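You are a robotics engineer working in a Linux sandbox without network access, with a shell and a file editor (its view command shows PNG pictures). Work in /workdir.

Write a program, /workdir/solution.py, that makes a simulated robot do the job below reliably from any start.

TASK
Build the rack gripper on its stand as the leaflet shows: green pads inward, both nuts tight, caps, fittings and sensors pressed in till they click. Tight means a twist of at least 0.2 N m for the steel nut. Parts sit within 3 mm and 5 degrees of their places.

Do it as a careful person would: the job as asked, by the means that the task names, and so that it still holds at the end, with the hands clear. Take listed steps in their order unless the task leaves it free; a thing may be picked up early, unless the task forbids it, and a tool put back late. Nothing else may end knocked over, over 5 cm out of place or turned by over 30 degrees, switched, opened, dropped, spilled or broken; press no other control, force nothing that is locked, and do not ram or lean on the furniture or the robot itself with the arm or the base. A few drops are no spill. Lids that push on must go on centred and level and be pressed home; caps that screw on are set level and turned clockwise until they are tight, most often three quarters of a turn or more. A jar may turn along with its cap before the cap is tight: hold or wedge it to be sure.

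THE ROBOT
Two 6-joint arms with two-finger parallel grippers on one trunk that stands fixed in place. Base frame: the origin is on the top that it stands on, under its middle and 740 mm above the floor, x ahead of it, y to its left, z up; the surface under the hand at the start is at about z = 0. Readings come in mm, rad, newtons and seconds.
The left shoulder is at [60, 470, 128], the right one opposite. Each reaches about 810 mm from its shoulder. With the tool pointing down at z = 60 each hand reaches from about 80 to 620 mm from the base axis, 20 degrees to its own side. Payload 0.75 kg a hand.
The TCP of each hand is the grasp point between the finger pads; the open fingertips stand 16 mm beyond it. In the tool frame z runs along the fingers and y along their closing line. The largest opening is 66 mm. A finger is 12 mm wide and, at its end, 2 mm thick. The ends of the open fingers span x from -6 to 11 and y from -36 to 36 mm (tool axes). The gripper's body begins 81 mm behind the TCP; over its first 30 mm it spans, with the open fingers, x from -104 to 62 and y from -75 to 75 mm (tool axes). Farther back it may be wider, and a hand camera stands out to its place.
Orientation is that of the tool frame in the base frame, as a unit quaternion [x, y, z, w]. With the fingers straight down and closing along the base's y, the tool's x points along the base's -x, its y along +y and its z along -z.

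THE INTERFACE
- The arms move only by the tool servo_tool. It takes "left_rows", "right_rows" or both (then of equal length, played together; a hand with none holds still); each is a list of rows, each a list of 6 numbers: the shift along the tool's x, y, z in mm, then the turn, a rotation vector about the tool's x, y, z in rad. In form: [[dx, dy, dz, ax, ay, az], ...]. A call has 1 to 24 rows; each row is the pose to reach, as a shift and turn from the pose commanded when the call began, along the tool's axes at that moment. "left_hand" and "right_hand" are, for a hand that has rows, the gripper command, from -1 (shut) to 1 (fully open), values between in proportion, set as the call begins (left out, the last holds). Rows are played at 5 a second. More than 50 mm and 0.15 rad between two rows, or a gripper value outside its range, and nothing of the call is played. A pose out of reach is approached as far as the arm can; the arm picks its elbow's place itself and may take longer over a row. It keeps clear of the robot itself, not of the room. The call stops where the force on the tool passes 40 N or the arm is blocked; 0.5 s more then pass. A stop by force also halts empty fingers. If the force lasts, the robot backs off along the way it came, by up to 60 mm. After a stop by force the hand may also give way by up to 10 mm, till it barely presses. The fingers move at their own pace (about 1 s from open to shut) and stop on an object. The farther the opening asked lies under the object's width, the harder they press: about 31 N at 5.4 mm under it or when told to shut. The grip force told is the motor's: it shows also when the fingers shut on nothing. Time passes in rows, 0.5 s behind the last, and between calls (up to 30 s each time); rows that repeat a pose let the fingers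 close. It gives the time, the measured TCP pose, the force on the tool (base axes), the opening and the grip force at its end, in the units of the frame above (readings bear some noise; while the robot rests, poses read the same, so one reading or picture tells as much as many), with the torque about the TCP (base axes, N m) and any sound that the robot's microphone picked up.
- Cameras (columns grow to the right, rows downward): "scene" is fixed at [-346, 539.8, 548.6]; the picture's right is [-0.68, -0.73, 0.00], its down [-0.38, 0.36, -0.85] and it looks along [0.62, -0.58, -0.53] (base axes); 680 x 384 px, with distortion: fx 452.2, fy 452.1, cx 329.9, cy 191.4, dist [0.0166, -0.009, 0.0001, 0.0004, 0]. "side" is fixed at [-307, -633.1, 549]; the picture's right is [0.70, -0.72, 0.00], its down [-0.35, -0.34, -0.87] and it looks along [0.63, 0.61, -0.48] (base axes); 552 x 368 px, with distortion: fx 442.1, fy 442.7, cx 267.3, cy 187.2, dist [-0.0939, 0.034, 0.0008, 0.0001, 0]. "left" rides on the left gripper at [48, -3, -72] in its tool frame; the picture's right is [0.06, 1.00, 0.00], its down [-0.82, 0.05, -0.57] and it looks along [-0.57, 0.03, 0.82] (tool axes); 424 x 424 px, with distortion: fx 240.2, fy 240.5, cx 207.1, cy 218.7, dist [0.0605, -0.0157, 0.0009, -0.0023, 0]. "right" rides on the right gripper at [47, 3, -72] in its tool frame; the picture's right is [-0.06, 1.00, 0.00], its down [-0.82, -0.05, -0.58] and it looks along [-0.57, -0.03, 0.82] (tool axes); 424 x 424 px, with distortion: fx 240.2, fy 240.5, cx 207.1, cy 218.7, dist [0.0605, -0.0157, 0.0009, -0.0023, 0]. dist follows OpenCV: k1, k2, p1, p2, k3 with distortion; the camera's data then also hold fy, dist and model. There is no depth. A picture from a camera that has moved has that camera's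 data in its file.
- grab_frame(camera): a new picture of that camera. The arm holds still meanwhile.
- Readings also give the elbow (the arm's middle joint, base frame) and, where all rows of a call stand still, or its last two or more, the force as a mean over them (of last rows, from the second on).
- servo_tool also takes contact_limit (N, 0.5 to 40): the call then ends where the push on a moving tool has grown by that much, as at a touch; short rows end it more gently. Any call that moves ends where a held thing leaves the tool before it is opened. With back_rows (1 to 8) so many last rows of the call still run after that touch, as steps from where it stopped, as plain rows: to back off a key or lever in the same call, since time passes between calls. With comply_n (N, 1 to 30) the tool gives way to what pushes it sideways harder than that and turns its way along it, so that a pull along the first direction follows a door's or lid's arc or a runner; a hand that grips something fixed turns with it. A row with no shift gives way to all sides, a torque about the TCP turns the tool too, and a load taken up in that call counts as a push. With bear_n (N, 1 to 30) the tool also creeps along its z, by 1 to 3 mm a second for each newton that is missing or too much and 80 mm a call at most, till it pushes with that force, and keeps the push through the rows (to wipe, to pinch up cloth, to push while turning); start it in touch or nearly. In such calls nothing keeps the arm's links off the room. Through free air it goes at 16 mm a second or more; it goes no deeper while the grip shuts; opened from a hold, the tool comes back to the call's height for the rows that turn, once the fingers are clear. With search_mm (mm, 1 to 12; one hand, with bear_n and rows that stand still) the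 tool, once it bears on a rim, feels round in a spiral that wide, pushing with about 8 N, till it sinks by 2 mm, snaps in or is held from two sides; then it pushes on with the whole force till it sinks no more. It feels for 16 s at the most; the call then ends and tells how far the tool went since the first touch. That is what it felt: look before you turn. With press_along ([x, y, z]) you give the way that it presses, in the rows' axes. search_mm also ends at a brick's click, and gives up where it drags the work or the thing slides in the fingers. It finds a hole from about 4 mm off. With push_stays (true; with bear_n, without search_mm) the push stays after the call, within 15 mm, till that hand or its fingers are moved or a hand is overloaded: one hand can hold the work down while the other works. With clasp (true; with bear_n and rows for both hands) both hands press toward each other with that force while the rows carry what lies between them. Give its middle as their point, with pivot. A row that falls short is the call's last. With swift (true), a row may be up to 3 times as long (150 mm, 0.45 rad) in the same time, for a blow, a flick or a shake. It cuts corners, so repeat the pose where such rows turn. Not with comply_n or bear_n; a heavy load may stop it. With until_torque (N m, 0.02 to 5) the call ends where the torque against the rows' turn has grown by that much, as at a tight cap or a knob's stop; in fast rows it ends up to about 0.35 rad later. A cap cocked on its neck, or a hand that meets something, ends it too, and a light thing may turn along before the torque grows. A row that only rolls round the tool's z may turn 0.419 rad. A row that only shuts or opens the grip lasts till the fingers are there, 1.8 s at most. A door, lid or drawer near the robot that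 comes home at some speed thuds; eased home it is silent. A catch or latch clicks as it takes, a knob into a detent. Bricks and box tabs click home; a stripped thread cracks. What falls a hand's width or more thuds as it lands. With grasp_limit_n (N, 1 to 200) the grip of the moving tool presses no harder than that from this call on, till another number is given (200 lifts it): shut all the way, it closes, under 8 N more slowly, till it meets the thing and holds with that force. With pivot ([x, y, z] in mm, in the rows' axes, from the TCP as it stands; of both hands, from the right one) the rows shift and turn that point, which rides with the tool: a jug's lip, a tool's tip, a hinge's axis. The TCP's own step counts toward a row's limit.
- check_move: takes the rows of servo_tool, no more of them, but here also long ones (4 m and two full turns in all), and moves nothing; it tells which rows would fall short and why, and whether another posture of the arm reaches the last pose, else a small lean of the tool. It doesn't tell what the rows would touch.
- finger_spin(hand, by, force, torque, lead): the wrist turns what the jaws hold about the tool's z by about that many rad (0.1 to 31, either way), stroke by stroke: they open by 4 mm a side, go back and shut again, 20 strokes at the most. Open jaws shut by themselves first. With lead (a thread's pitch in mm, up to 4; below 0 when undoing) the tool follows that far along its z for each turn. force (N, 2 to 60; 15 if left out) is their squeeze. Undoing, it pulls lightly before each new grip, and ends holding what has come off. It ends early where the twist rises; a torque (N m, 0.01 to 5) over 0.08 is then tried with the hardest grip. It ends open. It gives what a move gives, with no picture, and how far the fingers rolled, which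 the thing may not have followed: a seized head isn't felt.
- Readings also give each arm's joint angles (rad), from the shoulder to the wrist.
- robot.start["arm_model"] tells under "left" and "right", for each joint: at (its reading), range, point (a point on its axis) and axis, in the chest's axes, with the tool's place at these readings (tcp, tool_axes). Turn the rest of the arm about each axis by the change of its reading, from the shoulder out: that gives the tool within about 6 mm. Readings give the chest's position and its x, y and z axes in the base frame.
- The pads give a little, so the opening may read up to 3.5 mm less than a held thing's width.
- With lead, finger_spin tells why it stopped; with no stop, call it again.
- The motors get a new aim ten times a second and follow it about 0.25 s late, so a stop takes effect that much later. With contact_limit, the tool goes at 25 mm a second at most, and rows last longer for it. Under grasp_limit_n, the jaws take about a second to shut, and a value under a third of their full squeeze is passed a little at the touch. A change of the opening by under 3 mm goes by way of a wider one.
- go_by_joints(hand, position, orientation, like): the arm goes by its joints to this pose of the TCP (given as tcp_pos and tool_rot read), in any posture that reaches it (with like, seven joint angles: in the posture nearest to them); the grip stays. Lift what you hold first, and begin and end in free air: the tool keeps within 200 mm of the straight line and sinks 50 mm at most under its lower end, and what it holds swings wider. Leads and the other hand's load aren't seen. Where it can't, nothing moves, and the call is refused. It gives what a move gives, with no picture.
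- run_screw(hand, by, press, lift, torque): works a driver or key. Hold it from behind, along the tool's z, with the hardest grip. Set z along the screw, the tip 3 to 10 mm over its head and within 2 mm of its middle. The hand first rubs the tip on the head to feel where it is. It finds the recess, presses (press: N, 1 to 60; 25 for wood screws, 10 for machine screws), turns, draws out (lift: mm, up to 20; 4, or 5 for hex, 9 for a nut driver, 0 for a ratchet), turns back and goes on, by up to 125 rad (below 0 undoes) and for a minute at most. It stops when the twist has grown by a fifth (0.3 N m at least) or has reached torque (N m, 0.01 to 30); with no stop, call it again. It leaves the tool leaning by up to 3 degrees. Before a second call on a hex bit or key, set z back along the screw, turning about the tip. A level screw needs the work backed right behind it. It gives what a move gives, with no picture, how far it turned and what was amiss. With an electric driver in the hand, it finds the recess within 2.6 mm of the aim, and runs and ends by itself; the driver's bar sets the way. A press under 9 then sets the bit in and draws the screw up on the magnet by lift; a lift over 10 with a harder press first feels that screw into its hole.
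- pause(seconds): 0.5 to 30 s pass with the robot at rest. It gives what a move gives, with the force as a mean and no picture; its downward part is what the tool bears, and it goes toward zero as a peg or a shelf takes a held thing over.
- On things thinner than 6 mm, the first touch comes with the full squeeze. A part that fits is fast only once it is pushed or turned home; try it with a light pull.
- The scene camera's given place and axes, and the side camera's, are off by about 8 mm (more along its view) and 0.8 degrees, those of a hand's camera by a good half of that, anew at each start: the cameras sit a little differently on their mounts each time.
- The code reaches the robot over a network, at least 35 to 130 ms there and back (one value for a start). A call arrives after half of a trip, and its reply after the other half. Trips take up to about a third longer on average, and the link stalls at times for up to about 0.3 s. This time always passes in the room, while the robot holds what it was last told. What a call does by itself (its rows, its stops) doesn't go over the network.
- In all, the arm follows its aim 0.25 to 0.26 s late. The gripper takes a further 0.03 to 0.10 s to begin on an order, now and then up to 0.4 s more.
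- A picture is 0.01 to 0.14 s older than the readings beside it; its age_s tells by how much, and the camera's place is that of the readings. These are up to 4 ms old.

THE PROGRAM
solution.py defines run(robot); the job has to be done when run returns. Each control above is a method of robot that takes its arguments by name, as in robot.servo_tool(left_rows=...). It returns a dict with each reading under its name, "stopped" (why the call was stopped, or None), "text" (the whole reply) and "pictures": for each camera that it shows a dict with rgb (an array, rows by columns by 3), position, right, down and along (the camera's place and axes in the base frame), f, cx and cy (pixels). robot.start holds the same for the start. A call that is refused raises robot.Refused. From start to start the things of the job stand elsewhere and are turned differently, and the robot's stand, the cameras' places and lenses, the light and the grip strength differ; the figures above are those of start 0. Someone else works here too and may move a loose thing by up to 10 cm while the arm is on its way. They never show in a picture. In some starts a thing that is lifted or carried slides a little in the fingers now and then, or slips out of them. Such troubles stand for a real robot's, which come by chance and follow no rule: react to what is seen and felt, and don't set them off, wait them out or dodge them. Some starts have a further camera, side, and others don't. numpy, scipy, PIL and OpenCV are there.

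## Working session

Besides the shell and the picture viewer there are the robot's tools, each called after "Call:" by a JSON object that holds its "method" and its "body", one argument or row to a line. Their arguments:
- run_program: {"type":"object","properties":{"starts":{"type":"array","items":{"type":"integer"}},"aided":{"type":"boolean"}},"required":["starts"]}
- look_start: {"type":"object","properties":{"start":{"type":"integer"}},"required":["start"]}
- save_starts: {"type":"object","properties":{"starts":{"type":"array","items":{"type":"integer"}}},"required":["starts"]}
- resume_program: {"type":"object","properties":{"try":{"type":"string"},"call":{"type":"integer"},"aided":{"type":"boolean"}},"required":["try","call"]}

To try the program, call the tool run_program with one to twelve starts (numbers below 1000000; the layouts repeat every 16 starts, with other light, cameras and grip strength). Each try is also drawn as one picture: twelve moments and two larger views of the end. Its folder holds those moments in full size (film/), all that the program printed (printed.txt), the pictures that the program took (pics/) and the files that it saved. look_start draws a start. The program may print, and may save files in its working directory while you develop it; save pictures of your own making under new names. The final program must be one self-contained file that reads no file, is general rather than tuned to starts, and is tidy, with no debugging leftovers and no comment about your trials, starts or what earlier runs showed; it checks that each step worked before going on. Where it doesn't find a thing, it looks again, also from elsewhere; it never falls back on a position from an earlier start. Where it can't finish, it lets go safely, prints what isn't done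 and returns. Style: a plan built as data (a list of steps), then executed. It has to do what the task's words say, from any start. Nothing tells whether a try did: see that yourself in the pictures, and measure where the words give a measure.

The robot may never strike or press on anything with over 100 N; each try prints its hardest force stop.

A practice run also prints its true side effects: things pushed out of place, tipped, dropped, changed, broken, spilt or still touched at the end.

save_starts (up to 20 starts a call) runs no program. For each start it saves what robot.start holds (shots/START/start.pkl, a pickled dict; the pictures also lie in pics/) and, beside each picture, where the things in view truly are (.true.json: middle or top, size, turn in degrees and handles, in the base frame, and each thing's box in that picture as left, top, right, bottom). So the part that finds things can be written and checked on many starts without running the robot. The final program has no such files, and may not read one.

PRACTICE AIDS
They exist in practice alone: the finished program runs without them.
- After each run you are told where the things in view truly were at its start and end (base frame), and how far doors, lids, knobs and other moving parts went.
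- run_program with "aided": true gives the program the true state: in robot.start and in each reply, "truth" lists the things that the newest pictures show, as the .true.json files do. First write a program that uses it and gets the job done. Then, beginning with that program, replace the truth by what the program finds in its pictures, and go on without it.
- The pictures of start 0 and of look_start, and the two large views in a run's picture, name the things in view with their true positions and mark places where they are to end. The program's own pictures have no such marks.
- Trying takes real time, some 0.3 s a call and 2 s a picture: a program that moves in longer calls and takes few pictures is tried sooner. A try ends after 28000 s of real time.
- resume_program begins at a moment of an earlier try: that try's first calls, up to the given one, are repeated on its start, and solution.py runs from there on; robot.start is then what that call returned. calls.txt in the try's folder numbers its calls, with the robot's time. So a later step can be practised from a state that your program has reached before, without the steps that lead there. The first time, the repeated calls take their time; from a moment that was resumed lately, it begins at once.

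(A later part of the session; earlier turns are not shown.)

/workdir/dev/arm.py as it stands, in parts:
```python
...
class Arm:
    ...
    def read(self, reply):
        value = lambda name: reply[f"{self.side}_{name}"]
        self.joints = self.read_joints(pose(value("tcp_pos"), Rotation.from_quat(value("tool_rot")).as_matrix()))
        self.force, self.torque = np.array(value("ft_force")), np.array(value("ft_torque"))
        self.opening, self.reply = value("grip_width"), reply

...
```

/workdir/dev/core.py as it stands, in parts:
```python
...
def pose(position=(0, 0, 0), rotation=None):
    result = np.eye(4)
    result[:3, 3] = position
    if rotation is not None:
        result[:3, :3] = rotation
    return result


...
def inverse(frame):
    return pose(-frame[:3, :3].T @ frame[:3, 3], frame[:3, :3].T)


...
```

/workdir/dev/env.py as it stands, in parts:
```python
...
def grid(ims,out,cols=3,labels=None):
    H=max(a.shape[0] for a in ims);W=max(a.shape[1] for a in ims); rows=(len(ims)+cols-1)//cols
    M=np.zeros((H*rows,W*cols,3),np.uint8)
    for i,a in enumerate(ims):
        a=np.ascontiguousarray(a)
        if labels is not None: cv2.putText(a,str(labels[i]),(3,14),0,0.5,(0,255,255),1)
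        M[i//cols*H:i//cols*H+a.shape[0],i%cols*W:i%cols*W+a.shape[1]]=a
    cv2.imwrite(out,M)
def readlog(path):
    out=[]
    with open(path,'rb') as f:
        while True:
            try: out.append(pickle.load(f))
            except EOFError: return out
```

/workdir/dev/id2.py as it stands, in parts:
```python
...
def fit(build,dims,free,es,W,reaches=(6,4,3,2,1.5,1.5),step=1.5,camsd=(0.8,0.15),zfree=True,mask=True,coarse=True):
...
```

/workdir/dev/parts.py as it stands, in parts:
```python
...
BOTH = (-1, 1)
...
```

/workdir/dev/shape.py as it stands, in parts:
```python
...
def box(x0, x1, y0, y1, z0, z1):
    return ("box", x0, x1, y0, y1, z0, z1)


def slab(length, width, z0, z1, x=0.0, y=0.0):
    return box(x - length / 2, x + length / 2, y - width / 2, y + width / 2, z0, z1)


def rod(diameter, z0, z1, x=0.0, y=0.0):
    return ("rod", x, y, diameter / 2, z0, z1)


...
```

View /workdir/runs/014_start0/film.png

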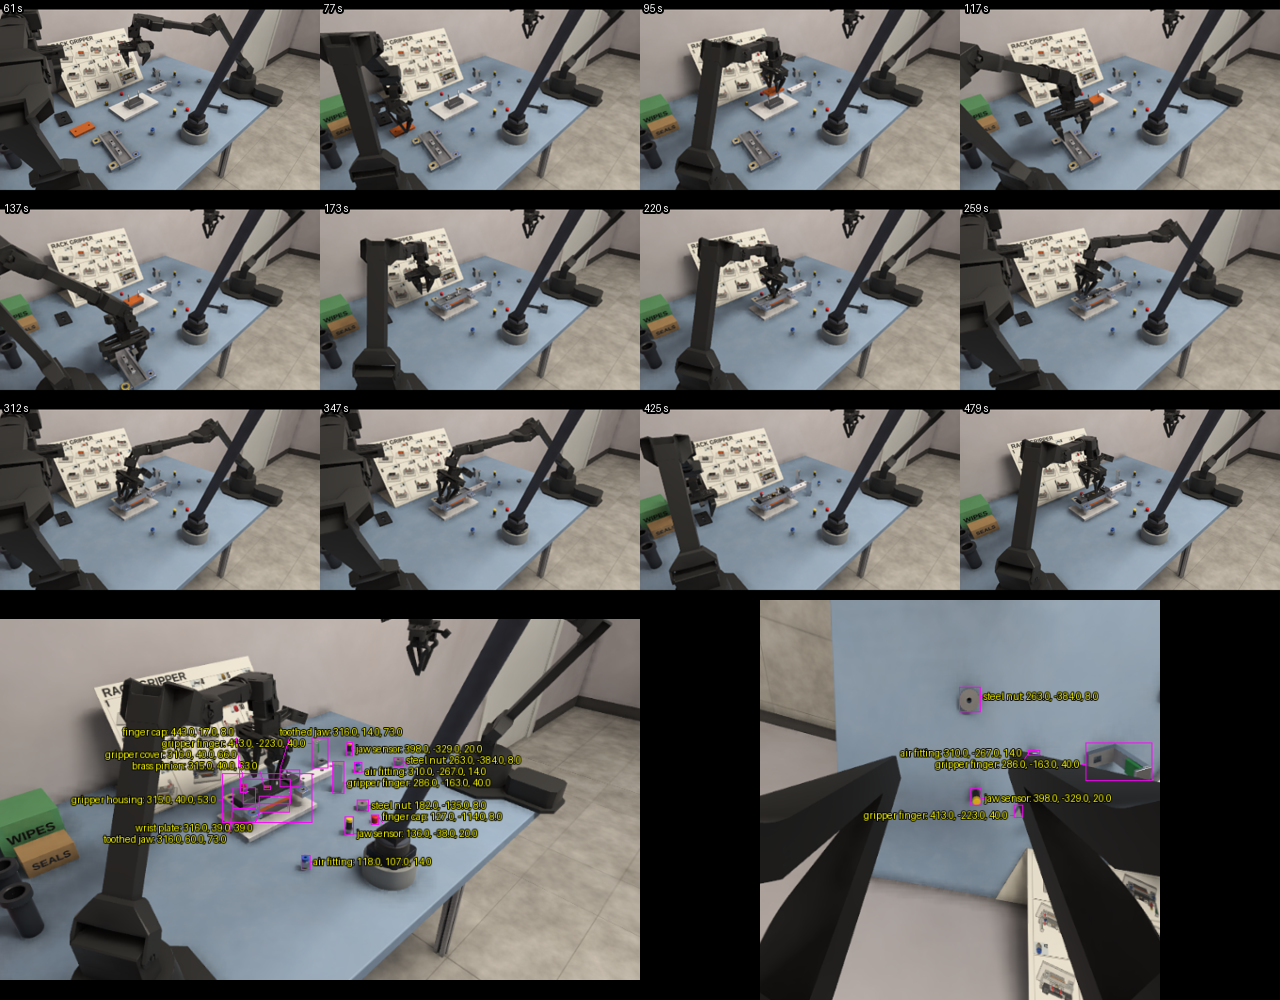

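```bash
cd /workdir/dev; cat > t9.py <<'E'
exec(open('id2.py').read())
es=[]
for r,ns in (('013',(105,)),('014',None)):
    L=readlog(glob.glob('../runs/'+r+'*')[0]+'/log.pkl')
    for m in L:
        if m['tag']=='match' and m['kind']=='housing' and not m['held'] and (m['n'] in ns if ns else False):
            p=[e for e in L if e['tag']=='pic' and e['n']==m['n']][0]; es.append(dict(pic=p['pic'],side=p['side'],C=inverse(m['frame'])))
L=readlog('../runs/013_start0/log.pkl')
for m in L:
    if m['tag']=='match' and m['kind']=='housing' and m['n'] in (79,83,84,85) and m['score']>.5:
        p=[e for e in L if e['tag']=='pic' and e['n']==m['n']][0]; es.append(dict(pic=p['pic'],side=p['side'],C=inverse(m['frame'])))
L=readlog('../runs/012_start0/log.pkl')
for m in L:
    if m['tag']=='match' and m['kind']=='housing' and m['score']>.55 and m['count']>450:
        p=[e for e in L if e['tag']=='pic' and e['n']==m['n']][0]; es.append(dict(pic=p['pic'],side=p['side'],C=inverse(m['frame'])))
print(len(es)); es=es[:6]
def build(d): return ([slab(180,52,0,d['f']),rod(d['pd'],d['f'],d['p'])]+[s for k in BOTH for s in (box(-90,90,*sorted((d['w']*k,26*k)),d['f'],18),box(*sorted((d['e']*k,90*k)),-d['w'],d['w'],d['f'],18),box(*sorted((d['r0']*k,d['r1']*k)),-d['rw'],d['rw'],d['f'],d['rh']))]+[box(*sorted((d['x0']*i,d['x1']*i)),*sorted((26*j,d['y1']*j)),0,d['eh']) for i in BOTH for j in BOTH],
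   [rod(d['h'],0,d['rh'],28*k) for k in BOTH]+[rod(x,0,d['eh'],d['px']*i,d['py']*j) for i in BOTH for j in BOTH for x in (d['o'],d['i'],d['hy'] if j>0 else d['hb'])])
D=dict(f=7.5,pd=5,p=16,w=19.1,e=86,r0=11.5,r1=40,rw=6,rh=18,x0=56,x1=84,y1=55,eh=12.5,h=7.4,px=70,py=42,o=23,i=18.3,hy=11,hb=8)
d,W,ims=fit(build,D,list(D),es,pose(),reaches=(3,2,1.5,1.5),step=2.5,coarse=False,camsd=(1.5,.4))
grid(ims[:3],'../v/o.png',3)
E
python3 t9.py
```

```text
5
res 0.113 [-0.07  0.13 -0.11] 0.1 {'f': 7.6, 'pd': 4.94, 'p': 15.58, 'w': 19.13, 'e': 85.75, 'r0': 11.3, 'r1': 39.63, 'rw': 5.92, 'rh': 17.75, 'x0': 55.94, 'x1': 83.5, 'y1': 54.64, 'eh': 12.68, 'h': 7.37, 'px': 69.87, 'py': 41.93, 'o': 22.84, 'i': 18.13, 'hy': 10.77, 'hb': 7.94}
```

```bash
cd /workdir/dev; wc -l *.py; cat core.py shape.py
```

```text
  177 arm.py
  116 bench.py
  144 calib.py
    1 cfg.py
   77 core.py
   11 crop.py
   63 dbg.py
   32 env.py
   59 grasp.py
   44 id2.py
   36 parts.py
   54 room.py
   98 shape.py
   16 sv.py
    4 t3.py
   13 t4.py
   19 t5.py
    6 t6.py
    8 t7.py
   13 t8.py
   21 t9.py
  162 view.py
  147 work.py
   16 x3.py
   40 x4.py
   23 x5.py
 1400 total
import numpy as np
import cv2
from scipy.spatial.transform import Rotation


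# ---------------------------------------------------------------- geometry

def turn(vector):
    return cv2.Rodrigues(np.asarray(vector, float))[0]


def turn_vector(rotation):
    return Rotation.from_matrix(rotation).as_rotvec()


def about(axis, degrees):
    return turn(np.eye(3)["xyz".index(axis)] * np.radians(degrees))


def pose(position=(0, 0, 0), rotation=None):
    result = np.eye(4)
    result[:3, 3] = position
    if rotation is not None:
        result[:3, :3] = rotation
    return result


def upright(x, y, z=0.0, yaw=0.0):
    return pose((x, y, z), about("z", yaw))


def inverse(frame):
    return pose(-frame[:3, :3].T @ frame[:3, 3], frame[:3, :3].T)


def carry(frame, points):
    return np.asarray(points, float) @ frame[:3, :3].T + frame[:3, 3]


def nudge(frame, step):
    """The frame shifted by step[:3] and turned by step[3:], both along its own axes."""
    return frame @ pose(step[:3], turn(step[3:]))


def difference(frame, other):
    """The step that nudges frame onto other."""
    relative = inverse(frame) @ other
    return np.r_[relative[:3, 3], turn_vector(relative[:3, :3])]


def yaw_of(frame):
    return np.degrees(np.arctan2(frame[1, 0] - frame[0, 1], frame[0, 0] + frame[1, 1]))


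def tilt_of(frame):
    return np.degrees(np.arccos(np.clip(frame[2, 2], -1, 1)))


def wrap(degrees, period=360.0):
    return (degrees + period / 2) % period - period / 2


def norm(vector):
    return float(np.linalg.norm(vector))


def adjoint(frame):
    """Turns a nudge along the frame's axes into the same motion as shift at the origin and turn."""
    rotation, result = frame[:3, :3], np.zeros((6, 6))
    result[:3, :3] = result[3:, 3:] = rotation
    result[:3, 3:] = np.cross(frame[:3, 3], rotation.T).T
    return result


def camera_frame(picture):
    left, _, right = np.linalg.svd(np.array([picture["right"], picture["down"], picture["along"]], float).T)
    return pose(picture["position"], left @ right)


# ---------------------------------------------------------------- shapes

def box(x0, x1, y0, y1, z0, z1):
    return ("box", x0, x1, y0, y1, z0, z1)


def slab(length, width, z0, z1, x=0.0, y=0.0):
    return box(x - length / 2, x + length / 2, y - width / 2, y + width / 2, z0, z1)


def rod(diameter, z0, z1, x=0.0, y=0.0):
    return ("rod", x, y, diameter / 2, z0, z1)


class Shape:
    """A body made of boxes and upright rods, with the edges that it shows to a camera."""

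    def __init__(self, solids, marks=(), step=2.5, like=None):
        self.boxes = np.array([s[1:] for s in solids if s[0] == "box"], float).reshape(-1, 6)
        self.rods = np.array([s[1:] for s in solids if s[0] == "rod"], float).reshape(-1, 5)
        self.counts = []
        self.like, self.step = like, step
        points, tangents, across = [], [], []
        for outline, is_mark in [(s, False) for s in solids] + [(m, True) for m in marks]:
            for p, t, a in self._edges(outline, is_mark):
                points.append(p)
                tangents.append(t)
                across.append(a * (not is_mark))
        points, tangents, across = map(np.concatenate, (points, tangents, across))
        other = np.cross(tangents, across)
        filled = sum(self.holds(points + 0.1 * (i * across + j * other)).astype(int) for i in (-1, 1) for j in (-1, 1))
        self.keep = (filled % 2 == 1) | ~across.any(1) if like is None else like.keep
        self.points, self.tangents = points[self.keep], tangents[self.keep]
        flanks = [np.c_[np.tile(r[:3], (len(t), 1)), r[3] + t * (r[4] - r[3])]
                  for r in self.rods for t in [self._spread(r[4] - r[3], 0.6)]]
        self.flanks = np.concatenate(flanks) if flanks else np.zeros((0, 4))
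        self.low, self.high = points.min(0), points.max(0)

    def _spread(self, length, share=1.0):
        count = max(1, round(length / (self.step * share))) if self.like is None else self.like.counts[len(self.counts)]
        self.counts.append(count)
        return (np.arange(count) + 0.5) / count

    def _edges(self, outline, top_only):
        if outline[0] == "rod":
            _, x, y, radius, z0, z1 = outline
            for z in (z1,) if top_only else (z0, z1):
                angle = 2 * np.pi * self._spread(max(2 * np.pi * radius, 12 * self.step * 0.6), 0.6)
                out = np.c_[np.cos(angle), np.sin(angle), 0 * angle]
                yield [x, y, z] + radius * out, np.cross([0, 0, 1.0], out), out
            return
        limits = np.reshape(outline[1:], (3, 2)).astype(float)
        for axis in (0, 1) if top_only else (0, 1, 2):
            first, second = [k for k in range(3) if k != axis]
            for i in (0, 1):
                for j in (1,) if top_only else (0, 1):
                    t = self._spread(limits[axis, 1] - limits[axis, 0])
                    p = np.zeros((len(t), 3))
                    p[:, axis] = limits[axis, 0] + t * (limits[axis, 1] - limits[axis, 0])
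                    p[:, first], p[:, second] = limits[first, i], limits[second, j]
                    yield p, np.tile(np.eye(3)[axis], (len(t), 1)), np.tile(np.eye(3)[first], (len(t), 1))

    def gap(self, points):
        """Distance of points from the body, zero inside it."""
        p = points[:, None]
        outside = np.maximum(np.maximum(self.boxes[:, 0::2] - p, p - self.boxes[:, 1::2]), 0)
        radial = np.linalg.norm(p[..., :2] - self.rods[:, :2], axis=2) - self.rods[:, 2]
        axial = np.maximum(self.rods[:, 3] - p[..., 2], p[..., 2] - self.rods[:, 4])
        return np.c_[np.linalg.norm(outside, axis=2), np.hypot(np.maximum(radial, 0), np.maximum(axial, 0))].min(1)

    def holds(self, points):
        return self.gap(points) == 0

    def hides(self, points, eye, grow=-0.2):
        """Which points lie behind the body, grown by some mm, as seen from the eye."""
        start, way = points[:, None], (eye - points)[:, None] + 1e-9
        a, b = (self.boxes[:, 0::2] - grow - start) / way, (self.boxes[:, 1::2] + grow - start) / way
        hidden = (np.maximum(np.minimum(a, b).max(2), 0) < np.minimum(np.maximum(a, b).min(2), 1)).any(1)
        offset = start[..., :2] - self.rods[:, :2]
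        square = (way[..., :2] ** 2).sum(2)
        middle = -(offset * way[..., :2]).sum(2) / square
        half = np.sqrt(np.maximum(middle ** 2 - ((offset ** 2).sum(2) - (self.rods[:, 2] + grow) ** 2) / square, 0))
        a, b = (self.rods[:, 3] - grow - start[..., 2]) / way[..., 2], (self.rods[:, 4] + grow - start[..., 2]) / way[..., 2]
        enter = np.maximum(np.maximum(middle - half, np.minimum(a, b)), 0)
        leave = np.minimum(np.minimum(middle + half, np.maximum(a, b)), 1)
        return hidden | (enter < leave).any(1)

    def outline(self, eye):
        """All edge points and their tangents, the flanks of the rods as seen from the eye included."""
        toward = eye[:2] - self.flanks[:, :2]
        angle = np.arctan2(toward[:, 1], toward[:, 0])
        side = np.arccos(np.minimum(self.flanks[:, 2] / (np.linalg.norm(toward, axis=1) + 1e-9), 1))
        flanks = [np.c_[self.flanks[:, :2] + self.flanks[:, 2:3] * np.c_[np.cos(a), np.sin(a)], self.flanks[:, 3]]
                  for a in (angle - side, angle + side)]
        return (np.concatenate([self.points] + flanks),
                np.concatenate([self.tangents, np.tile([0, 0, 1.0], (2 * len(self.flanks), 1))]))
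```

```bash
cd /workdir/dev; cat view.py parts.py
```

```text
# ---------------------------------------------------------------- pictures

def spread(shift, degrees):
    """The covariance of a pose known within these shifts (mm) and turns (degrees) along its own axes."""
    return np.diag(np.r_[np.broadcast_to(shift, 3), np.radians(np.broadcast_to(degrees, 3))] ** 2)


class Match:
    """Where a body lies in a camera's frame, how exactly the picture tells that, and how well its edges agree."""

    def __init__(self, frame, information, score, count):
        self.frame, self.information, self.score, self.count = frame, information, score, count


class View:
    """An undistorted picture at twice its resolution, in which bodies are matched by their edges."""

    BINS = 12

    def __init__(self, picture):
        height, width = picture["rgb"].shape[:2]
        self.focus = np.array([picture["f"], picture.get("fy", picture["f"])], float)
        self.centre = np.array([picture["cx"], picture["cy"]], float)
        lens = np.array([[self.focus[0], 0, self.centre[0]], [0, self.focus[1], self.centre[1]], [0, 0, 1]])
        u, v = cv2.initUndistortRectifyMap(lens, np.array(picture.get("dist", np.zeros(5)), float), None,
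                                           np.diag([2, 2, 1.0]) @ lens, (2 * width, 2 * height), cv2.CV_32FC1)
        fine = cv2.remap(picture["rgb"].astype(np.float32), u, v, cv2.INTER_CUBIC, borderMode=cv2.BORDER_REPLICATE)
        self.inside = ((u > 1) & (v > 1) & (u < width - 2) & (v < height - 2))[::2, ::2]
        self.free = self.inside.copy()
        fine = cv2.GaussianBlur(fine, (0, 0), 1.1)
        self.rgb = np.ascontiguousarray(fine[::2, ::2])
        du, dv = cv2.Sobel(fine, -1, 1, 0, scale=0.25), cv2.Sobel(fine, -1, 0, 1, scale=0.25)
        total = np.ones((1, 3), np.float32)
        self.tensor = cv2.merge([cv2.transform(a * b, total) for a, b in ((du, du), (du, dv), (dv, dv))])
        self.noise = float(np.sqrt(np.median(self.tensor[::7, ::7, 0] + self.tensor[::7, ::7, 2]))) + 0.3
        self._responses = None

    def pixels(self, points):
        return points[..., :2] / np.maximum(points[..., 2:], 1) * self.focus + self.centre

    def rays(self, pixels):
        flat = (np.asarray(pixels, float) - self.centre) / self.focus
        return np.concatenate([flat, np.ones(flat.shape[:-1] + (1,))], -1)

    def shows(self, pixels):
        u, v = np.round(pixels).astype(int).T
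        height, width = self.free.shape
        return (u >= 0) & (v >= 0) & (u < width) & (v < height) & self.free[v.clip(0, height - 1), u.clip(0, width - 1)]

    def strength(self, tensor, normals):
        """How clearly the picture has an edge across these normals, from 0 to 1, and its slope."""
        across = np.maximum(tensor[..., 0] * normals[..., 0] ** 2 + tensor[..., 2] * normals[..., 1] ** 2
                            + 2 * tensor[..., 1] * normals[..., 0] * normals[..., 1], 0)
        aligned = across / (tensor[..., 0] + tensor[..., 2] + 1e-3)
        return across / (across + (2.5 * self.noise + 1) ** 2) * aligned ** 4, np.sqrt(across)

    def edges(self, shape, frame, screens=()):
        """The edge points of a body that the camera sees, with their pixels and normals."""
        eye = inverse(frame)[:3, 3]
        points, tangents = shape.outline(eye)
        seen = carry(frame, points)
        pixels = self.pixels(seen)
        along = self.pixels(seen + 0.1 * tangents @ frame[:3, :3].T) - pixels
        length = np.linalg.norm(along, axis=1)
        keep = np.flatnonzero(self.shows(pixels) & (seen[:, 2] > 20) & (length * seen[:, 2] > 0.03 * self.focus[0]))
        keep = keep[~shape.hides(points[keep], eye)]
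        for screen, place, grow in screens:
            back = inverse(place)
            keep = keep[~screen.hides(carry(back, seen[keep]), back[:3, 3], grow)]
        return points[keep], pixels[keep], along[keep, ::-1] * [-1, 1] / length[keep, None]

    def candidates(self, pixels, normals, reach, count):
        """The offsets and strengths of the clearest edges along each normal."""
        steps = np.arange(-reach - 0.5, reach + 0.51, 0.5)
        lines = pixels[:, None] + steps[:, None] * normals[:, None]
        at = (2 * lines).astype(np.float32)
        strength, slope = self.strength(cv2.remap(self.tensor, at[..., 0], at[..., 1], cv2.INTER_LINEAR), normals[:, None])
        before, here, after = slope[:, :-2], slope[:, 1:-1], slope[:, 2:]
        peak = (here >= before) & (here > after) & self.shows(lines[:, 1:-1].reshape(-1, 2)).reshape(here.shape)
        offsets = steps[1:-1] + 0.25 * (before - after) / np.minimum(before - 2 * here + after, -1e-6) * peak
        strength = strength[:, 1:-1] * peak
        best = np.argsort(-strength, axis=1)[:, :count]
        return np.take_along_axis(offsets, best, 1), np.take_along_axis(strength, best, 1)

    def slopes(self, frame, points, normals):
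        """How far each edge point moves along its normal for each of the six nudges of the frame."""
        seen = carry(frame, points)
        pull = normals * self.focus / seen[:, 2:]
        pull = np.c_[pull, -(pull * seen[:, :2]).sum(1) / seen[:, 2]] @ frame[:3, :3]
        return np.c_[pull, np.cross(points, pull)]

    def responses(self):
        if self._responses is None:
            tensor = cv2.GaussianBlur(self.tensor, (0, 0), 1.0)[::2, ::2]
            angles = np.pi * np.arange(self.BINS) / self.BINS
            self._responses = np.array([
                cv2.GaussianBlur(self.strength(tensor, np.array([np.cos(a), np.sin(a)], np.float32))[0] * self.free, (0, 0), 1.0)
                for a in angles], np.float32)
        return self._responses

    def slide(self, shape, frame, reach, screens=()):
        """Slides a body's outline over the picture; gives the best score and the frame that has it."""
        _, pixels, normals = self.edges(shape, frame, screens)
        if len(pixels) < 12:
            return 0.0, frame
        pick = np.linspace(0, len(pixels) - 1, min(len(pixels), 160)).astype(int)
        bins = np.round(np.arctan2(normals[pick, 1], normals[pick, 0]) * self.BINS / np.pi).astype(int) % self.BINS
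        responses = self.responses()
        height, width = responses.shape[1:]
        total = np.zeros((2 * reach + 1, 2 * reach + 1), np.float32)
        for k, (u, v) in zip(bins, np.round(pixels[pick]).astype(int)):
            u0, v0, u1, v1 = max(u - reach, 0), max(v - reach, 0), min(u + reach + 1, width), min(v + reach + 1, height)
            total[v0 - v + reach:v1 - v + reach, u0 - u + reach:u1 - u + reach] += responses[k, v0:v1, u0:u1]
        v, u = np.unravel_index(total.argmax(), total.shape)
        old, new = self.rays([pixels.mean(0), pixels.mean(0) + (u - reach, v - reach)])
        return float(total[v, u]) / len(pick), pose(rotation=turn(np.cross(old / norm(old), new / norm(new)))) @ frame

    def match(self, shape, guess, covariance, screens=(), start=None, reaches=(8, 3, 2), tries=48):
        """Fits a body to the picture near a guess of its frame that has this covariance."""
        frame, prior = guess if start is None else start, np.linalg.inv(covariance)
        random = np.random.default_rng(0)
        for round_, reach in enumerate(reaches):
            points, pixels, normals = self.edges(shape, frame, screens)
            if len(points) < 12:
                return Match(guess, np.zeros((6, 6)), 0.0, 0)
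            offsets, strengths = self.candidates(pixels, normals, reach, 5 if reach > 3 else 2)
            slopes = self.slopes(frame, points, normals)
            share = 1 / np.sqrt(1 + (len(points) / 60) ** 2)
            back = difference(frame, guess)
            steps = np.zeros((1, 6))
            if round_ == 0 and tries > 1:
                within = np.linalg.inv(prior + slopes.T @ slopes / len(points) / (0.45 * reach) ** 2)
                steps = np.r_[steps, random.standard_normal((tries - 1, 6)) @ np.linalg.cholesky(within).T]
            squares = (slopes[:, :, None] * slopes[:, None]).reshape(-1, 36)
            for blur in np.geomspace(max(0.3 * reach, 0.5), 0.5, 7 if round_ == 0 else 4):
                misses = offsets - (steps @ slopes.T)[..., None]
                near = strengths * np.exp(-0.5 * (misses / blur) ** 2)
                weights = near / (near.sum(2, keepdims=True) + 0.2) * share / blur ** 2
                information = (weights.sum(2) @ squares).reshape(-1, 6, 6)
                steps = np.linalg.solve(information + prior, ((weights * offsets).sum(2) @ slopes + prior @ back)[..., None])[..., 0]
            scores = (strengths * np.exp(-0.5 * ((offsets - (steps @ slopes.T)[..., None]) / 0.7) ** 2)).max(2).mean(1)
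            best = np.argmax(scores * len(points) * share - 0.25 * (((steps - back) @ prior) * (steps - back)).sum(1))
            frame = nudge(frame, steps[best])
        return Match(frame, information[best], float(scores[best]), len(points))

    def locate(self, shape, guess, covariance, screens=(), coarse=None):
        """Fits a body whose frame is known within this covariance, from as many first guesses as that calls for."""
        points, pixels, normals = self.edges(shape, guess, screens)
        if len(points) < 12:
            return self.match(shape, guess, covariance, screens)
        slopes = self.slopes(guess, points, normals)
        doubt = lambda rows: np.sqrt((rows @ covariance * rows).sum(1).mean())
        if doubt(slopes) < 3:
            return self.match(shape, guess, covariance, screens, reaches=(int(np.clip(3 * doubt(slopes) + 1, 4, 9)), 3, 2))
        unshifted = doubt(slopes - normals @ np.linalg.lstsq(normals, slopes, rcond=None)[0])
        steps = np.random.default_rng(0).standard_normal((int(np.clip(4 * unshifted ** 2, 1, 60)), 6)) @ np.linalg.cholesky(covariance).T
        steps[0] = 0
        reach = int(np.clip(4.5 * doubt(slopes), 8, 60))
        starts = sorted((self.slide(coarse or shape, nudge(guess, step), reach, screens) for step in steps), key=lambda s: -s[0])
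        return max((self.match(shape, guess, covariance, screens, start, (8, 4, 2, 2)) for _, start in starts[:3]), key=lambda m: m.score)


# ---------------------------------------------------------------- the parts

BOTH = (-1, 1)


class Kind:
    """A kind of part: its shape, how often it repeats in a full turn (0 if round), and where it is gripped."""

    def __init__(self, name, solids, marks=(), repeats=1, pinch=(0, 0, 0), width=0.0, step=2.0):
        self.name, self.repeats, self.pinch, self.width = name, repeats, np.array(pinch, float), width
        self.shape, self.coarse = Shape(solids, marks, step), Shape(solids, marks, 2.5 * step)
        self.height = self.shape.high[2]


STAND = Kind("stand", [slab(200, 120, 4, 14), slab(79.5, 45.4, 14, 34)] + [rod(5.8, 34, 80, 28 * k) for k in BOTH], step=3.5)
PLATE = Kind("wrist plate", [slab(84, 50, 0, 10)], [rod(7.2, 0, 10, 28 * k) for k in BOTH], 2, (0, 0, 6.5), 50, 2.5)
COVER = Kind("cover", [slab(92, 52, 0, 8)], [rod(7.3, 0, 8, 28 * k) for k in BOTH] + [rod(16, 0, 8)], 2, (0, 0, 6.5), 52, 2.5)
HOUSING = Kind("housing",
               [slab(180, 52, 0, 6), rod(5, 6, 15)]
               + [s for k in BOTH for s in (box(-90, 90, *sorted((19.1 * k, 26 * k)), 6, 18), slab(4, 38.2, 6, 18, 88 * k),
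                                            slab(28.5, 12, 6, 18, 25.75 * k))]
               + [slab(28, 29, 0, 12.5, 70 * i, 40.5 * j) for i in BOTH for j in BOTH],
               [rod(7.4, 0, 18, 28 * k) for k in BOTH]
               + [rod(d, 0, 12.5, 70 * i, 42 * j) for i in BOTH for j in BOTH for d in (23, 18.3, 11 if j > 0 else 8)],
               1, (0, 0, 11), 52, 3.0)
JAW = Kind("jaw", [box(26.5, 58.5, -18.5, 18.5, 0, 21.5), box(-58.5, 26.5, 8.5, 18.5, 0, 9.5),
                   slab(10, 10, 21.5, 30.5, 36.5), rod(6, 30.5, 39.5, 36.5)], [], 1, (33, 0, 19), 37)
FINGER = Kind("finger", [box(-20.5, 20.5, -12, 12, 0, 10), box(14, 20.5, -12, 12, 10, 75.5), box(3.5, 20.5, -12, 12, 75.5, 79),
                         box(9.7, 14, -11.4, 11.4, 45.7, 75.5)], [slab(10.6, 10.6, 0, 10, -8.5)], 1, (-7, 0, 6.5), 24)
PINION = Kind("pinion", [rod(14, 0, 19.8)], [rod(14, 0, 10), rod(12, 0, 21)], 0, (0, 0, 17.5), 14, 1.5)
NUT = Kind("nut", [rod(12, 0, 3.5), rod(27.1, 3.5, 16)], [rod(6.6, 0, 16)], 0, (0, 0, 9), 27)
CAP = Kind("cap", [rod(16, 0, 15.4)], [], 0, (0, 0, 9), 16, 1.5)
FITTING = Kind("fitting", [rod(6.6, 0, 8.5), rod(17.1, 8.5, 20.8), rod(15.2, 20.8, 28)], [rod(6.1, 0, 28)], 0, (0, 0, 16), 17, 1.5)
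SENSOR = Kind("sensor", [rod(9.6, 0, 11), rod(17, 11, 15), rod(12.9, 15, 39.7)], [rod(12.9, 0, 33)], 0, (0, 0, 23), 13, 1.5)
```

```bash
cd /workdir/dev; cat arm.py calib.py
```

```text
# ---------------------------------------------------------------- arms

DOWN = np.diag([-1.0, 1.0, -1.0])
JOINT_LOW = np.array([-2.9, -1.7, 0.2, -2.8, 0.3, -2.95])
JOINT_HIGH = np.array([2.9, 1.17, 2.95, 2.8, 2.12, 2.95])
FRICTION_LAG = np.array([3.0, 18.0, 10.0, 4.5, 6.0, 4.5]) * 1e-3
LEAST_STEP = np.array([3.0, 12.0, 6.0, 0.0, 0.0, 4.0]) * 1e-3
FULL_OPENING = 66.0
HAND_LENGTH = 199.8
PAD = np.array([3.0, 0.0, 11.0])


class Trouble(Exception):
    """A step did not work."""


def tool_down(yaw=0.0, lean=0.0):
    """The tool's rotation with its camera looking toward yaw and its fingers leaning that way."""
    return about("z", yaw) @ about("y", -lean) @ DOWN


class Arm:
    """One arm: its joints as read and as commanded, and the corrections that give its true pose."""

    def __init__(self, robot, side):
        self.robot, self.side = robot, side
        self.shoulder = np.array([60.0, 470.0 if side == "left" else -470.0, 128.0])
        self.base, self.offsets = pose(self.shoulder), np.zeros(6)
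        self.read(robot.start)
        self.aim = self.joints.copy()
        self.mount = inverse(self.read_pose(self.joints)) @ camera_frame(robot.start["pictures"][side])
        self.sag, self.load, self.parked = np.array([0, 0, 1.5e-3, 0, 2.5e-3, 0]), None, False

    @staticmethod
    def links(q):
        """The frames of the upper arm, the forearm, the wrist and the tool, from the shoulder."""
        upper = pose(rotation=turn([0, 0, q[0]]) @ turn([0, q[1], 0]))
        fore = upper @ pose((60, 0, 300), turn([0, q[2], 0]))
        wrist = fore @ pose((0, 0, 300), turn([0, 0, q[3]]) @ turn([0, q[4], 0]))
        return upper, fore, wrist, wrist @ pose((0, 0, HAND_LENGTH), turn([0, 0, q[5]]))

    @staticmethod
    def joints_for(frame):
        """The joint angles for a tool frame given from the shoulder; the arm is straight if it is too far."""
        wrist = frame[:3, 3] - HAND_LENGTH * frame[:3, 2]
        far, upper = norm(wrist), np.hypot(60, 300)
        azimuth, slope = np.arctan2(wrist[1], wrist[0]), np.arctan2(np.hypot(*wrist[:2]), wrist[2])
        raised = slope - np.arccos(np.clip((upper ** 2 + far ** 2 - 300 ** 2) / (2 * upper * far), -1, 1)) - np.arctan2(60, 300)
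        fore = slope + np.arccos(np.clip((300 ** 2 + far ** 2 - upper ** 2) / (600 * far), -1, 1))
        rest = (turn([0, 0, azimuth]) @ turn([0, fore, 0])).T @ frame[:3, :3]
        return np.array([azimuth, raised, fore - raised, np.arctan2(rest[1, 2], rest[0, 2]),
                         np.arccos(np.clip(rest[2, 2], -1, 1)), np.arctan2(rest[2, 1], -rest[2, 0])])

    def read_pose(self, q):
        return pose(self.shoulder) @ self.links(q)[3]

    def read_joints(self, frame):
        return self.joints_for(pose(-self.shoulder) @ frame)

    def tool(self, q=None):
        return self.base @ self.links((self.joints if q is None else q) + self.offsets)[3]

    def solve(self, frame):
        return self.joints_for(inverse(self.base) @ frame) - self.offsets

    def reaches(self, frame, least_bend=0.42):
        q = self.solve(frame)
        return bool((q > JOINT_LOW).all() and (q < JOINT_HIGH).all() and q[2] + self.offsets[2] > least_bend)

    def drawn_in(self, frame):
        """The frame moved toward the shoulder as far as the arm needs to reach it."""
        wrist = frame[:3, 3] - HAND_LENGTH * frame[:3, 2] - self.shoulder
        spare = np.sqrt(max(585 ** 2 - wrist[2] ** 2, 100 ** 2)) / norm(wrist[:2])
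        return pose(np.r_[wrist[:2] * min(spare - 1, 0), 0]) @ frame

    def twists(self, q):
        """How each joint moves the tool, as columns of shift at the origin and turn."""
        upper, fore, wrist, tool = (self.base @ link for link in self.links(q + self.offsets))
        axes = np.array([self.base[:3, 2], upper[:3, 1], fore[:3, 1], fore[:3, 2], wrist[:3, 1], tool[:3, 2]])
        points = np.array([link[:3, 3] for link in (upper, upper, fore, fore, wrist, tool)])
        return np.c_[np.cross(points, axes), axes].T

    def read(self, reply):
        value = lambda name: reply[f"{self.side}_{name}"]
        self.joints = self.read_joints(pose(value("tcp_pos"), Rotation.from_quat(value("tool_rot")).as_matrix()))
        self.force, self.torque = np.array(value("ft_force")), np.array(value("ft_torque"))
        self.opening, self.reply = value("grip_width"), reply

    def play(self, rows, opening=None, **options):
        """Plays rows of joint angles; tells whether all of them were reached."""
        if opening is not None:
            options[self.side + "_hand"] = float(np.clip(2 * opening / FULL_OPENING - 1, -1, 1))
        for first in range(0, len(rows), 24):
            part, origin = rows[first:first + 24], self.read_pose(self.aim)
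            options[self.side + "_rows"] = [difference(origin, self.read_pose(q)).tolist() for q in part]
            self.read(self.robot.servo_tool(**options))
            self.aim = np.array(part[-1])
            if self.reply["stopped"] or "out of reach" in self.reply["text"]:
                self.aim = self.joints.copy()
                return False
        return True

    def rows(self, corners, stride=46.0):
        """Rows from the commanded joints through these ones, as long as the arm allows."""
        path = [self.aim]
        for corner in corners:
            path += list(np.linspace(path[-1], corner, 9)[1:])
        frames = [self.read_pose(q) for q in path]
        steps = np.array([difference(a, b) for a, b in zip(frames, frames[1:])])
        lengths = np.maximum(np.linalg.norm(steps[:, :3], axis=1) / stride, np.linalg.norm(steps[:, 3:], axis=1) / 0.14)
        along = np.r_[0, np.cumsum(lengths + 1e-9)]
        marks = np.linspace(0, along[-1], int(np.ceil(along[-1])) + 1)[1:]
        return list(np.array([np.interp(marks, along, column) for column in np.array(path).T]).T)

    def line(self, start, end):
        """Joint angles along the straight way between two tool frames."""
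        way = difference(start, end)
        count = int(norm(way[:3]) / 30) + 1
        return [self.solve(self.drawn_in(nudge(start, way * (k + 1) / count))) for k in range(count)]

    def lag(self, q, way):
        """How far the joints trail their command when they move that way: their sag and their friction."""
        return self.sag + np.eye(6)[1] * 5e-5 * (norm(self.links(q)[2][:2, 3]) - 250) - way * FRICTION_LAG

    def leading(self, goal, point):
        """The command that brings a point of the tool to its goal against friction; sticky joints are spared small steps."""
        q, lag = self.solve(goal), self.joints - self.aim
        way = q - self.joints
        sliding = np.sign(way) * (lag - self.lag(q, np.sign(way))) < 0.6 * FRICTION_LAG
        spared = np.abs(way) < np.where(sliding, 0.3, 1) * LEAST_STEP
        moves = np.diag([1, 1, 0.3, 50, 50, 50]) @ adjoint(pose(-carry(goal, point))) @ self.twists(q)
        way[~spared] = np.linalg.lstsq(moves[:, ~spared], moves @ way, rcond=None)[0]
        edge = self.lag(q, np.sign(way) * np.minimum(0.6 + np.abs(way) / (8 * FRICTION_LAG), 0.9))
        lag = np.where(way > 0, np.minimum(lag, edge), np.maximum(lag, edge))
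        return np.where(spared | (np.abs(way) < 0.001), self.aim, self.joints + way - lag)

    def grip(self, opening, **options):
        self.play([self.aim], opening, **options)

    def rest(self):
        self.read(self.robot.pause(seconds=0.5))

    def picture(self):
        self.rest()
        return self.robot.grab_frame(camera=self.side)["pictures"][self.side]

    def miss(self, goal, point):
        """How far a point of the tool is off its goal, across and in height, and how far the tool is turned off it."""
        tool = self.tool()
        way = carry(goal, point) - carry(tool, point)
        return np.array([norm(way[:2]), abs(way[2]), np.degrees(norm(turn_vector(goal[:3, :3] @ tool[:3, :3].T)))])

    def step(self, goal, point=PAD, stride=8, **options):
        """One step toward a tool frame; the joints that slide in it show how far they sag."""
        before, rows = self.joints, self.rows([self.leading(goal, point)], stride)
        done, moved = self.play(rows + rows[-1:], **options), self.joints - before
        surprise = np.clip(self.joints - self.aim - self.lag(self.joints, np.sign(moved)), -FRICTION_LAG, FRICTION_LAG)
        self.sag = self.sag + 0.5 * surprise * (np.abs(moved) > 0.005) * done
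        return done

    def settle(self, goal, point=PAD, within=(0.7, 1.5, 0.7), tries=7):
        """Steps toward a tool frame until the miss is within these bounds."""
        for _ in range(tries):
            if (self.miss(goal, point) < within).all() or not self.step(goal, point):
                break
        return self.miss(goal, point)

    def renew_aim(self):
        """Makes the robot's commanded pose agree with the aim again, after a call that chose its own."""
        frame = self.read_pose(self.aim)
        try:
            self.read(self.robot.go_by_joints(hand=self.side, position=frame[:3, 3].tolist(),
                                              orientation=Rotation.from_matrix(frame[:3, :3]).as_quat().tolist()))
        except self.robot.Refused:
            pass


# ---------------------------------------------------------------- calibration

FINGER_CORNERS = np.array([[8.7, 0, 15.8], [-0.75, -0.1, 15.7], [8.7, 2.5, 15.8], [-0.75, 2.5, 15.7], [-17.3, 7.3, -55.3],
                           [-23.7, 6.6, -51.5], [22.9, 18.3, -39.8], [20.4, 5.6, -39.5], [28.1, 5, -48.7], [21.5, 6.2, -60.5]])
FINGER_EDGES = (([11.24, 0.03, 16.13], [-1.69, -0.12, 15.81], 0.25, 0.85, 6),
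                ([1.05, -0.7, 22.5], [-17.92, 4.56, -29.82], 0.15, 0.95, 22),
                ([-0.78, 2.68, -9.8], [-19.04, 7.77, -60.17], 0.1, 0.9, 12),
                ([9.84, 4.56, 9.7], [17.76, 22.11, -30.18], 0.05, 0.7, 14))
ARM_DOUBT = np.r_[np.radians([3, 2, 2, 3.5, 3.5, 3.5]), [4] * 3, np.radians([0.6] * 3), [4] * 3, np.radians([0.6] * 3)]
JOINT_PLAY = np.array([2.5, 4, 4, 5, 5, 5]) * 1e-3
MATCH_NOISE = spread(0.15, 0.05)


def both_fingers(points, opening):
    return [(points + (0, opening / 2, 0)) * (1, side, 1) for side in BOTH]


class Fingers:
    """The edges of the gripper's fingers, which tell where the camera sits on the hand."""

    def __init__(self, opening):
        points = np.concatenate([np.add(a, np.outer(np.linspace(t0, t1, n), np.subtract(b, a))) for a, b, t0, t1, n in FINGER_EDGES])
        tangents = np.concatenate([[np.subtract(b, a) / norm(np.subtract(b, a))] * n for a, b, _, _, n in FINGER_EDGES])
        self.points, self.tangents = np.concatenate(both_fingers(points, opening)), np.concatenate(both_fingers(tangents, 0))

    def outline(self, eye):
        return self.points, self.tangents

    def hides(self, points, eye):
        return np.zeros(len(points), bool)


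class Shot(View):
    """A picture from a hand, with the fingers masked out."""

    def __init__(self, arm, picture):
        super().__init__(picture)
        self.arm, self.joints, self.opening = arm, arm.joints.copy(), arm.opening
        self.mask_fingers()

    def mask_fingers(self):
        hidden = np.zeros(self.free.shape, np.uint8)
        for corners in both_fingers(FINGER_CORNERS, self.opening):
            cv2.fillConvexPoly(hidden, cv2.convexHull(self.pixels(carry(inverse(self.arm.mount), corners)).round().astype(np.int32)), 1)
        self.free = self.inside & (cv2.dilate(hidden, np.ones((7, 7), np.uint8)) == 0)
        self._responses = None

    def unmask(self):
        self.free, self._responses = self.inside, None

    @property
    def camera(self):
        return self.arm.tool(self.joints) @ self.arm.mount


class Thing:
    """A body whose frame is tracked: in the base frame, or in the tool frame of the arm that carries it."""

    def __init__(self, kind):
        self.kind, self.frame, self.carrier = kind, None, None


class Tracker:
    """A Kalman filter over the errors of the arms (joint offsets, base, camera mount, play) and the frames of the things."""

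    def __init__(self, arms):
        self.columns, self.covariance = {}, np.zeros((0, 0))
        self.play, self.last_joints = {arm: np.zeros(6) for arm in arms}, {arm: arm.joints for arm in arms}
        for arm in arms:
            self._start(arm, np.diag(np.r_[ARM_DOUBT, JOINT_PLAY] ** 2))

    def _start(self, owner, covariance):
        if owner not in self.columns:
            self.columns[owner] = len(self.covariance) + np.arange(len(covariance))
            self.covariance = np.pad(self.covariance, (0, len(covariance)))
        own = self.columns[owner]
        self.covariance[own], self.covariance[:, own] = 0, 0
        self.covariance[np.ix_(own, own)] = covariance

    def put(self, thing, frame, covariance, carrier=None, base=None):
        """Starts to track a thing afresh; its frame may be given from a base, whose errors it then shares."""
        thing.frame, thing.carrier = frame if base is None else base.frame @ frame, carrier
        self._start(thing, covariance)
        if base is not None:
            shared = np.eye(len(self.covariance))
            shared[np.ix_(self.columns[thing], self.columns[base])] = adjoint(inverse(frame))
            self.covariance = shared @ self.covariance @ shared.T

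    def loosen(self, thing, covariance):
        self.covariance[np.ix_(self.columns[thing], self.columns[thing])] += covariance

    def moved(self, arm):
        """Forgets as much of the play in an arm's joints as its move since the last picture calls for."""
        kept = 0.93 * np.exp(-norm((arm.joints - self.last_joints[arm]) * (1, 1, 1, 1, 1, 0.3)) / 0.5)
        offsets, play = self.columns[arm][:6], self.columns[arm][18:]
        self.covariance[play] *= kept
        self.covariance[:, play] *= kept
        self.covariance[play, play] += (1 - kept ** 2) * JOINT_PLAY ** 2
        self.covariance[offsets, offsets] += (1 - kept ** 2) * (0.15 * JOINT_PLAY) ** 2
        arm.offsets = arm.offsets - (1 - kept) * self.play[arm]
        self.play[arm], self.last_joints[arm] = kept * self.play[arm], arm.joints

    def expect(self, shot, thing):
        """The frame in which a picture should show a thing, how that depends on the errors, and its covariance."""
        arm, slopes = shot.arm, np.zeros((6, len(self.covariance)))
        if thing.carrier is arm:
            seen = inverse(arm.mount) @ thing.frame
            slopes[:, self.columns[arm][12:18]] = -adjoint(inverse(seen))
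        else:
            seen, twists = inverse(shot.camera) @ thing.frame, arm.twists(shot.joints)
            slopes[:, self.columns[arm]] = -adjoint(inverse(thing.frame)) @ np.c_[twists, adjoint(arm.base), adjoint(shot.camera), twists]
        if thing in self.columns:
            slopes[:, self.columns[thing]] = np.eye(6)
        return seen, slopes, slopes @ self.covariance @ slopes.T + MATCH_NOISE

    def learn(self, shot, thing, match):
        seen, slopes, covariance = self.expect(shot, thing)
        prior = np.linalg.inv(covariance)
        gain = self.covariance @ slopes.T @ prior
        step = gain @ difference(seen, match.frame)
        self.covariance -= gain @ (covariance - np.linalg.inv(prior + match.information)) @ gain.T
        self.covariance = (self.covariance + self.covariance.T) / 2
        for owner, columns in self.columns.items():
            own = step[columns]
            if owner in self.play:
                owner.offsets, self.play[owner] = owner.offsets + own[:6] + own[18:], self.play[owner] + own[18:]
                owner.base, owner.mount = nudge(owner.base, own[6:12]), nudge(owner.mount, own[12:18])
            else:
                owner.frame = nudge(owner.frame, own)

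    def learn_mount(self, shot):
        """Finds the fingers in a picture, which tells where the camera sits; tells whether that worked."""
        fingers, shape = Thing(None), Fingers(shot.opening)
        fingers.frame, fingers.carrier = np.eye(4), shot.arm
        guess, _, covariance = self.expect(shot, fingers)
        shot.unmask()
        starts = [guess] + [pose(6 * side * way) @ guess for way in np.eye(3) for side in BOTH]
        match = max((shot.match(shape, guess, covariance, (), start, (14, 7, 3, 2), 60) for start in starts), key=lambda m: m.score)
        if match.score > 0.62:
            self.learn(shot, fingers, match)
        shot.mask_fingers()
        return match.score > 0.62
```

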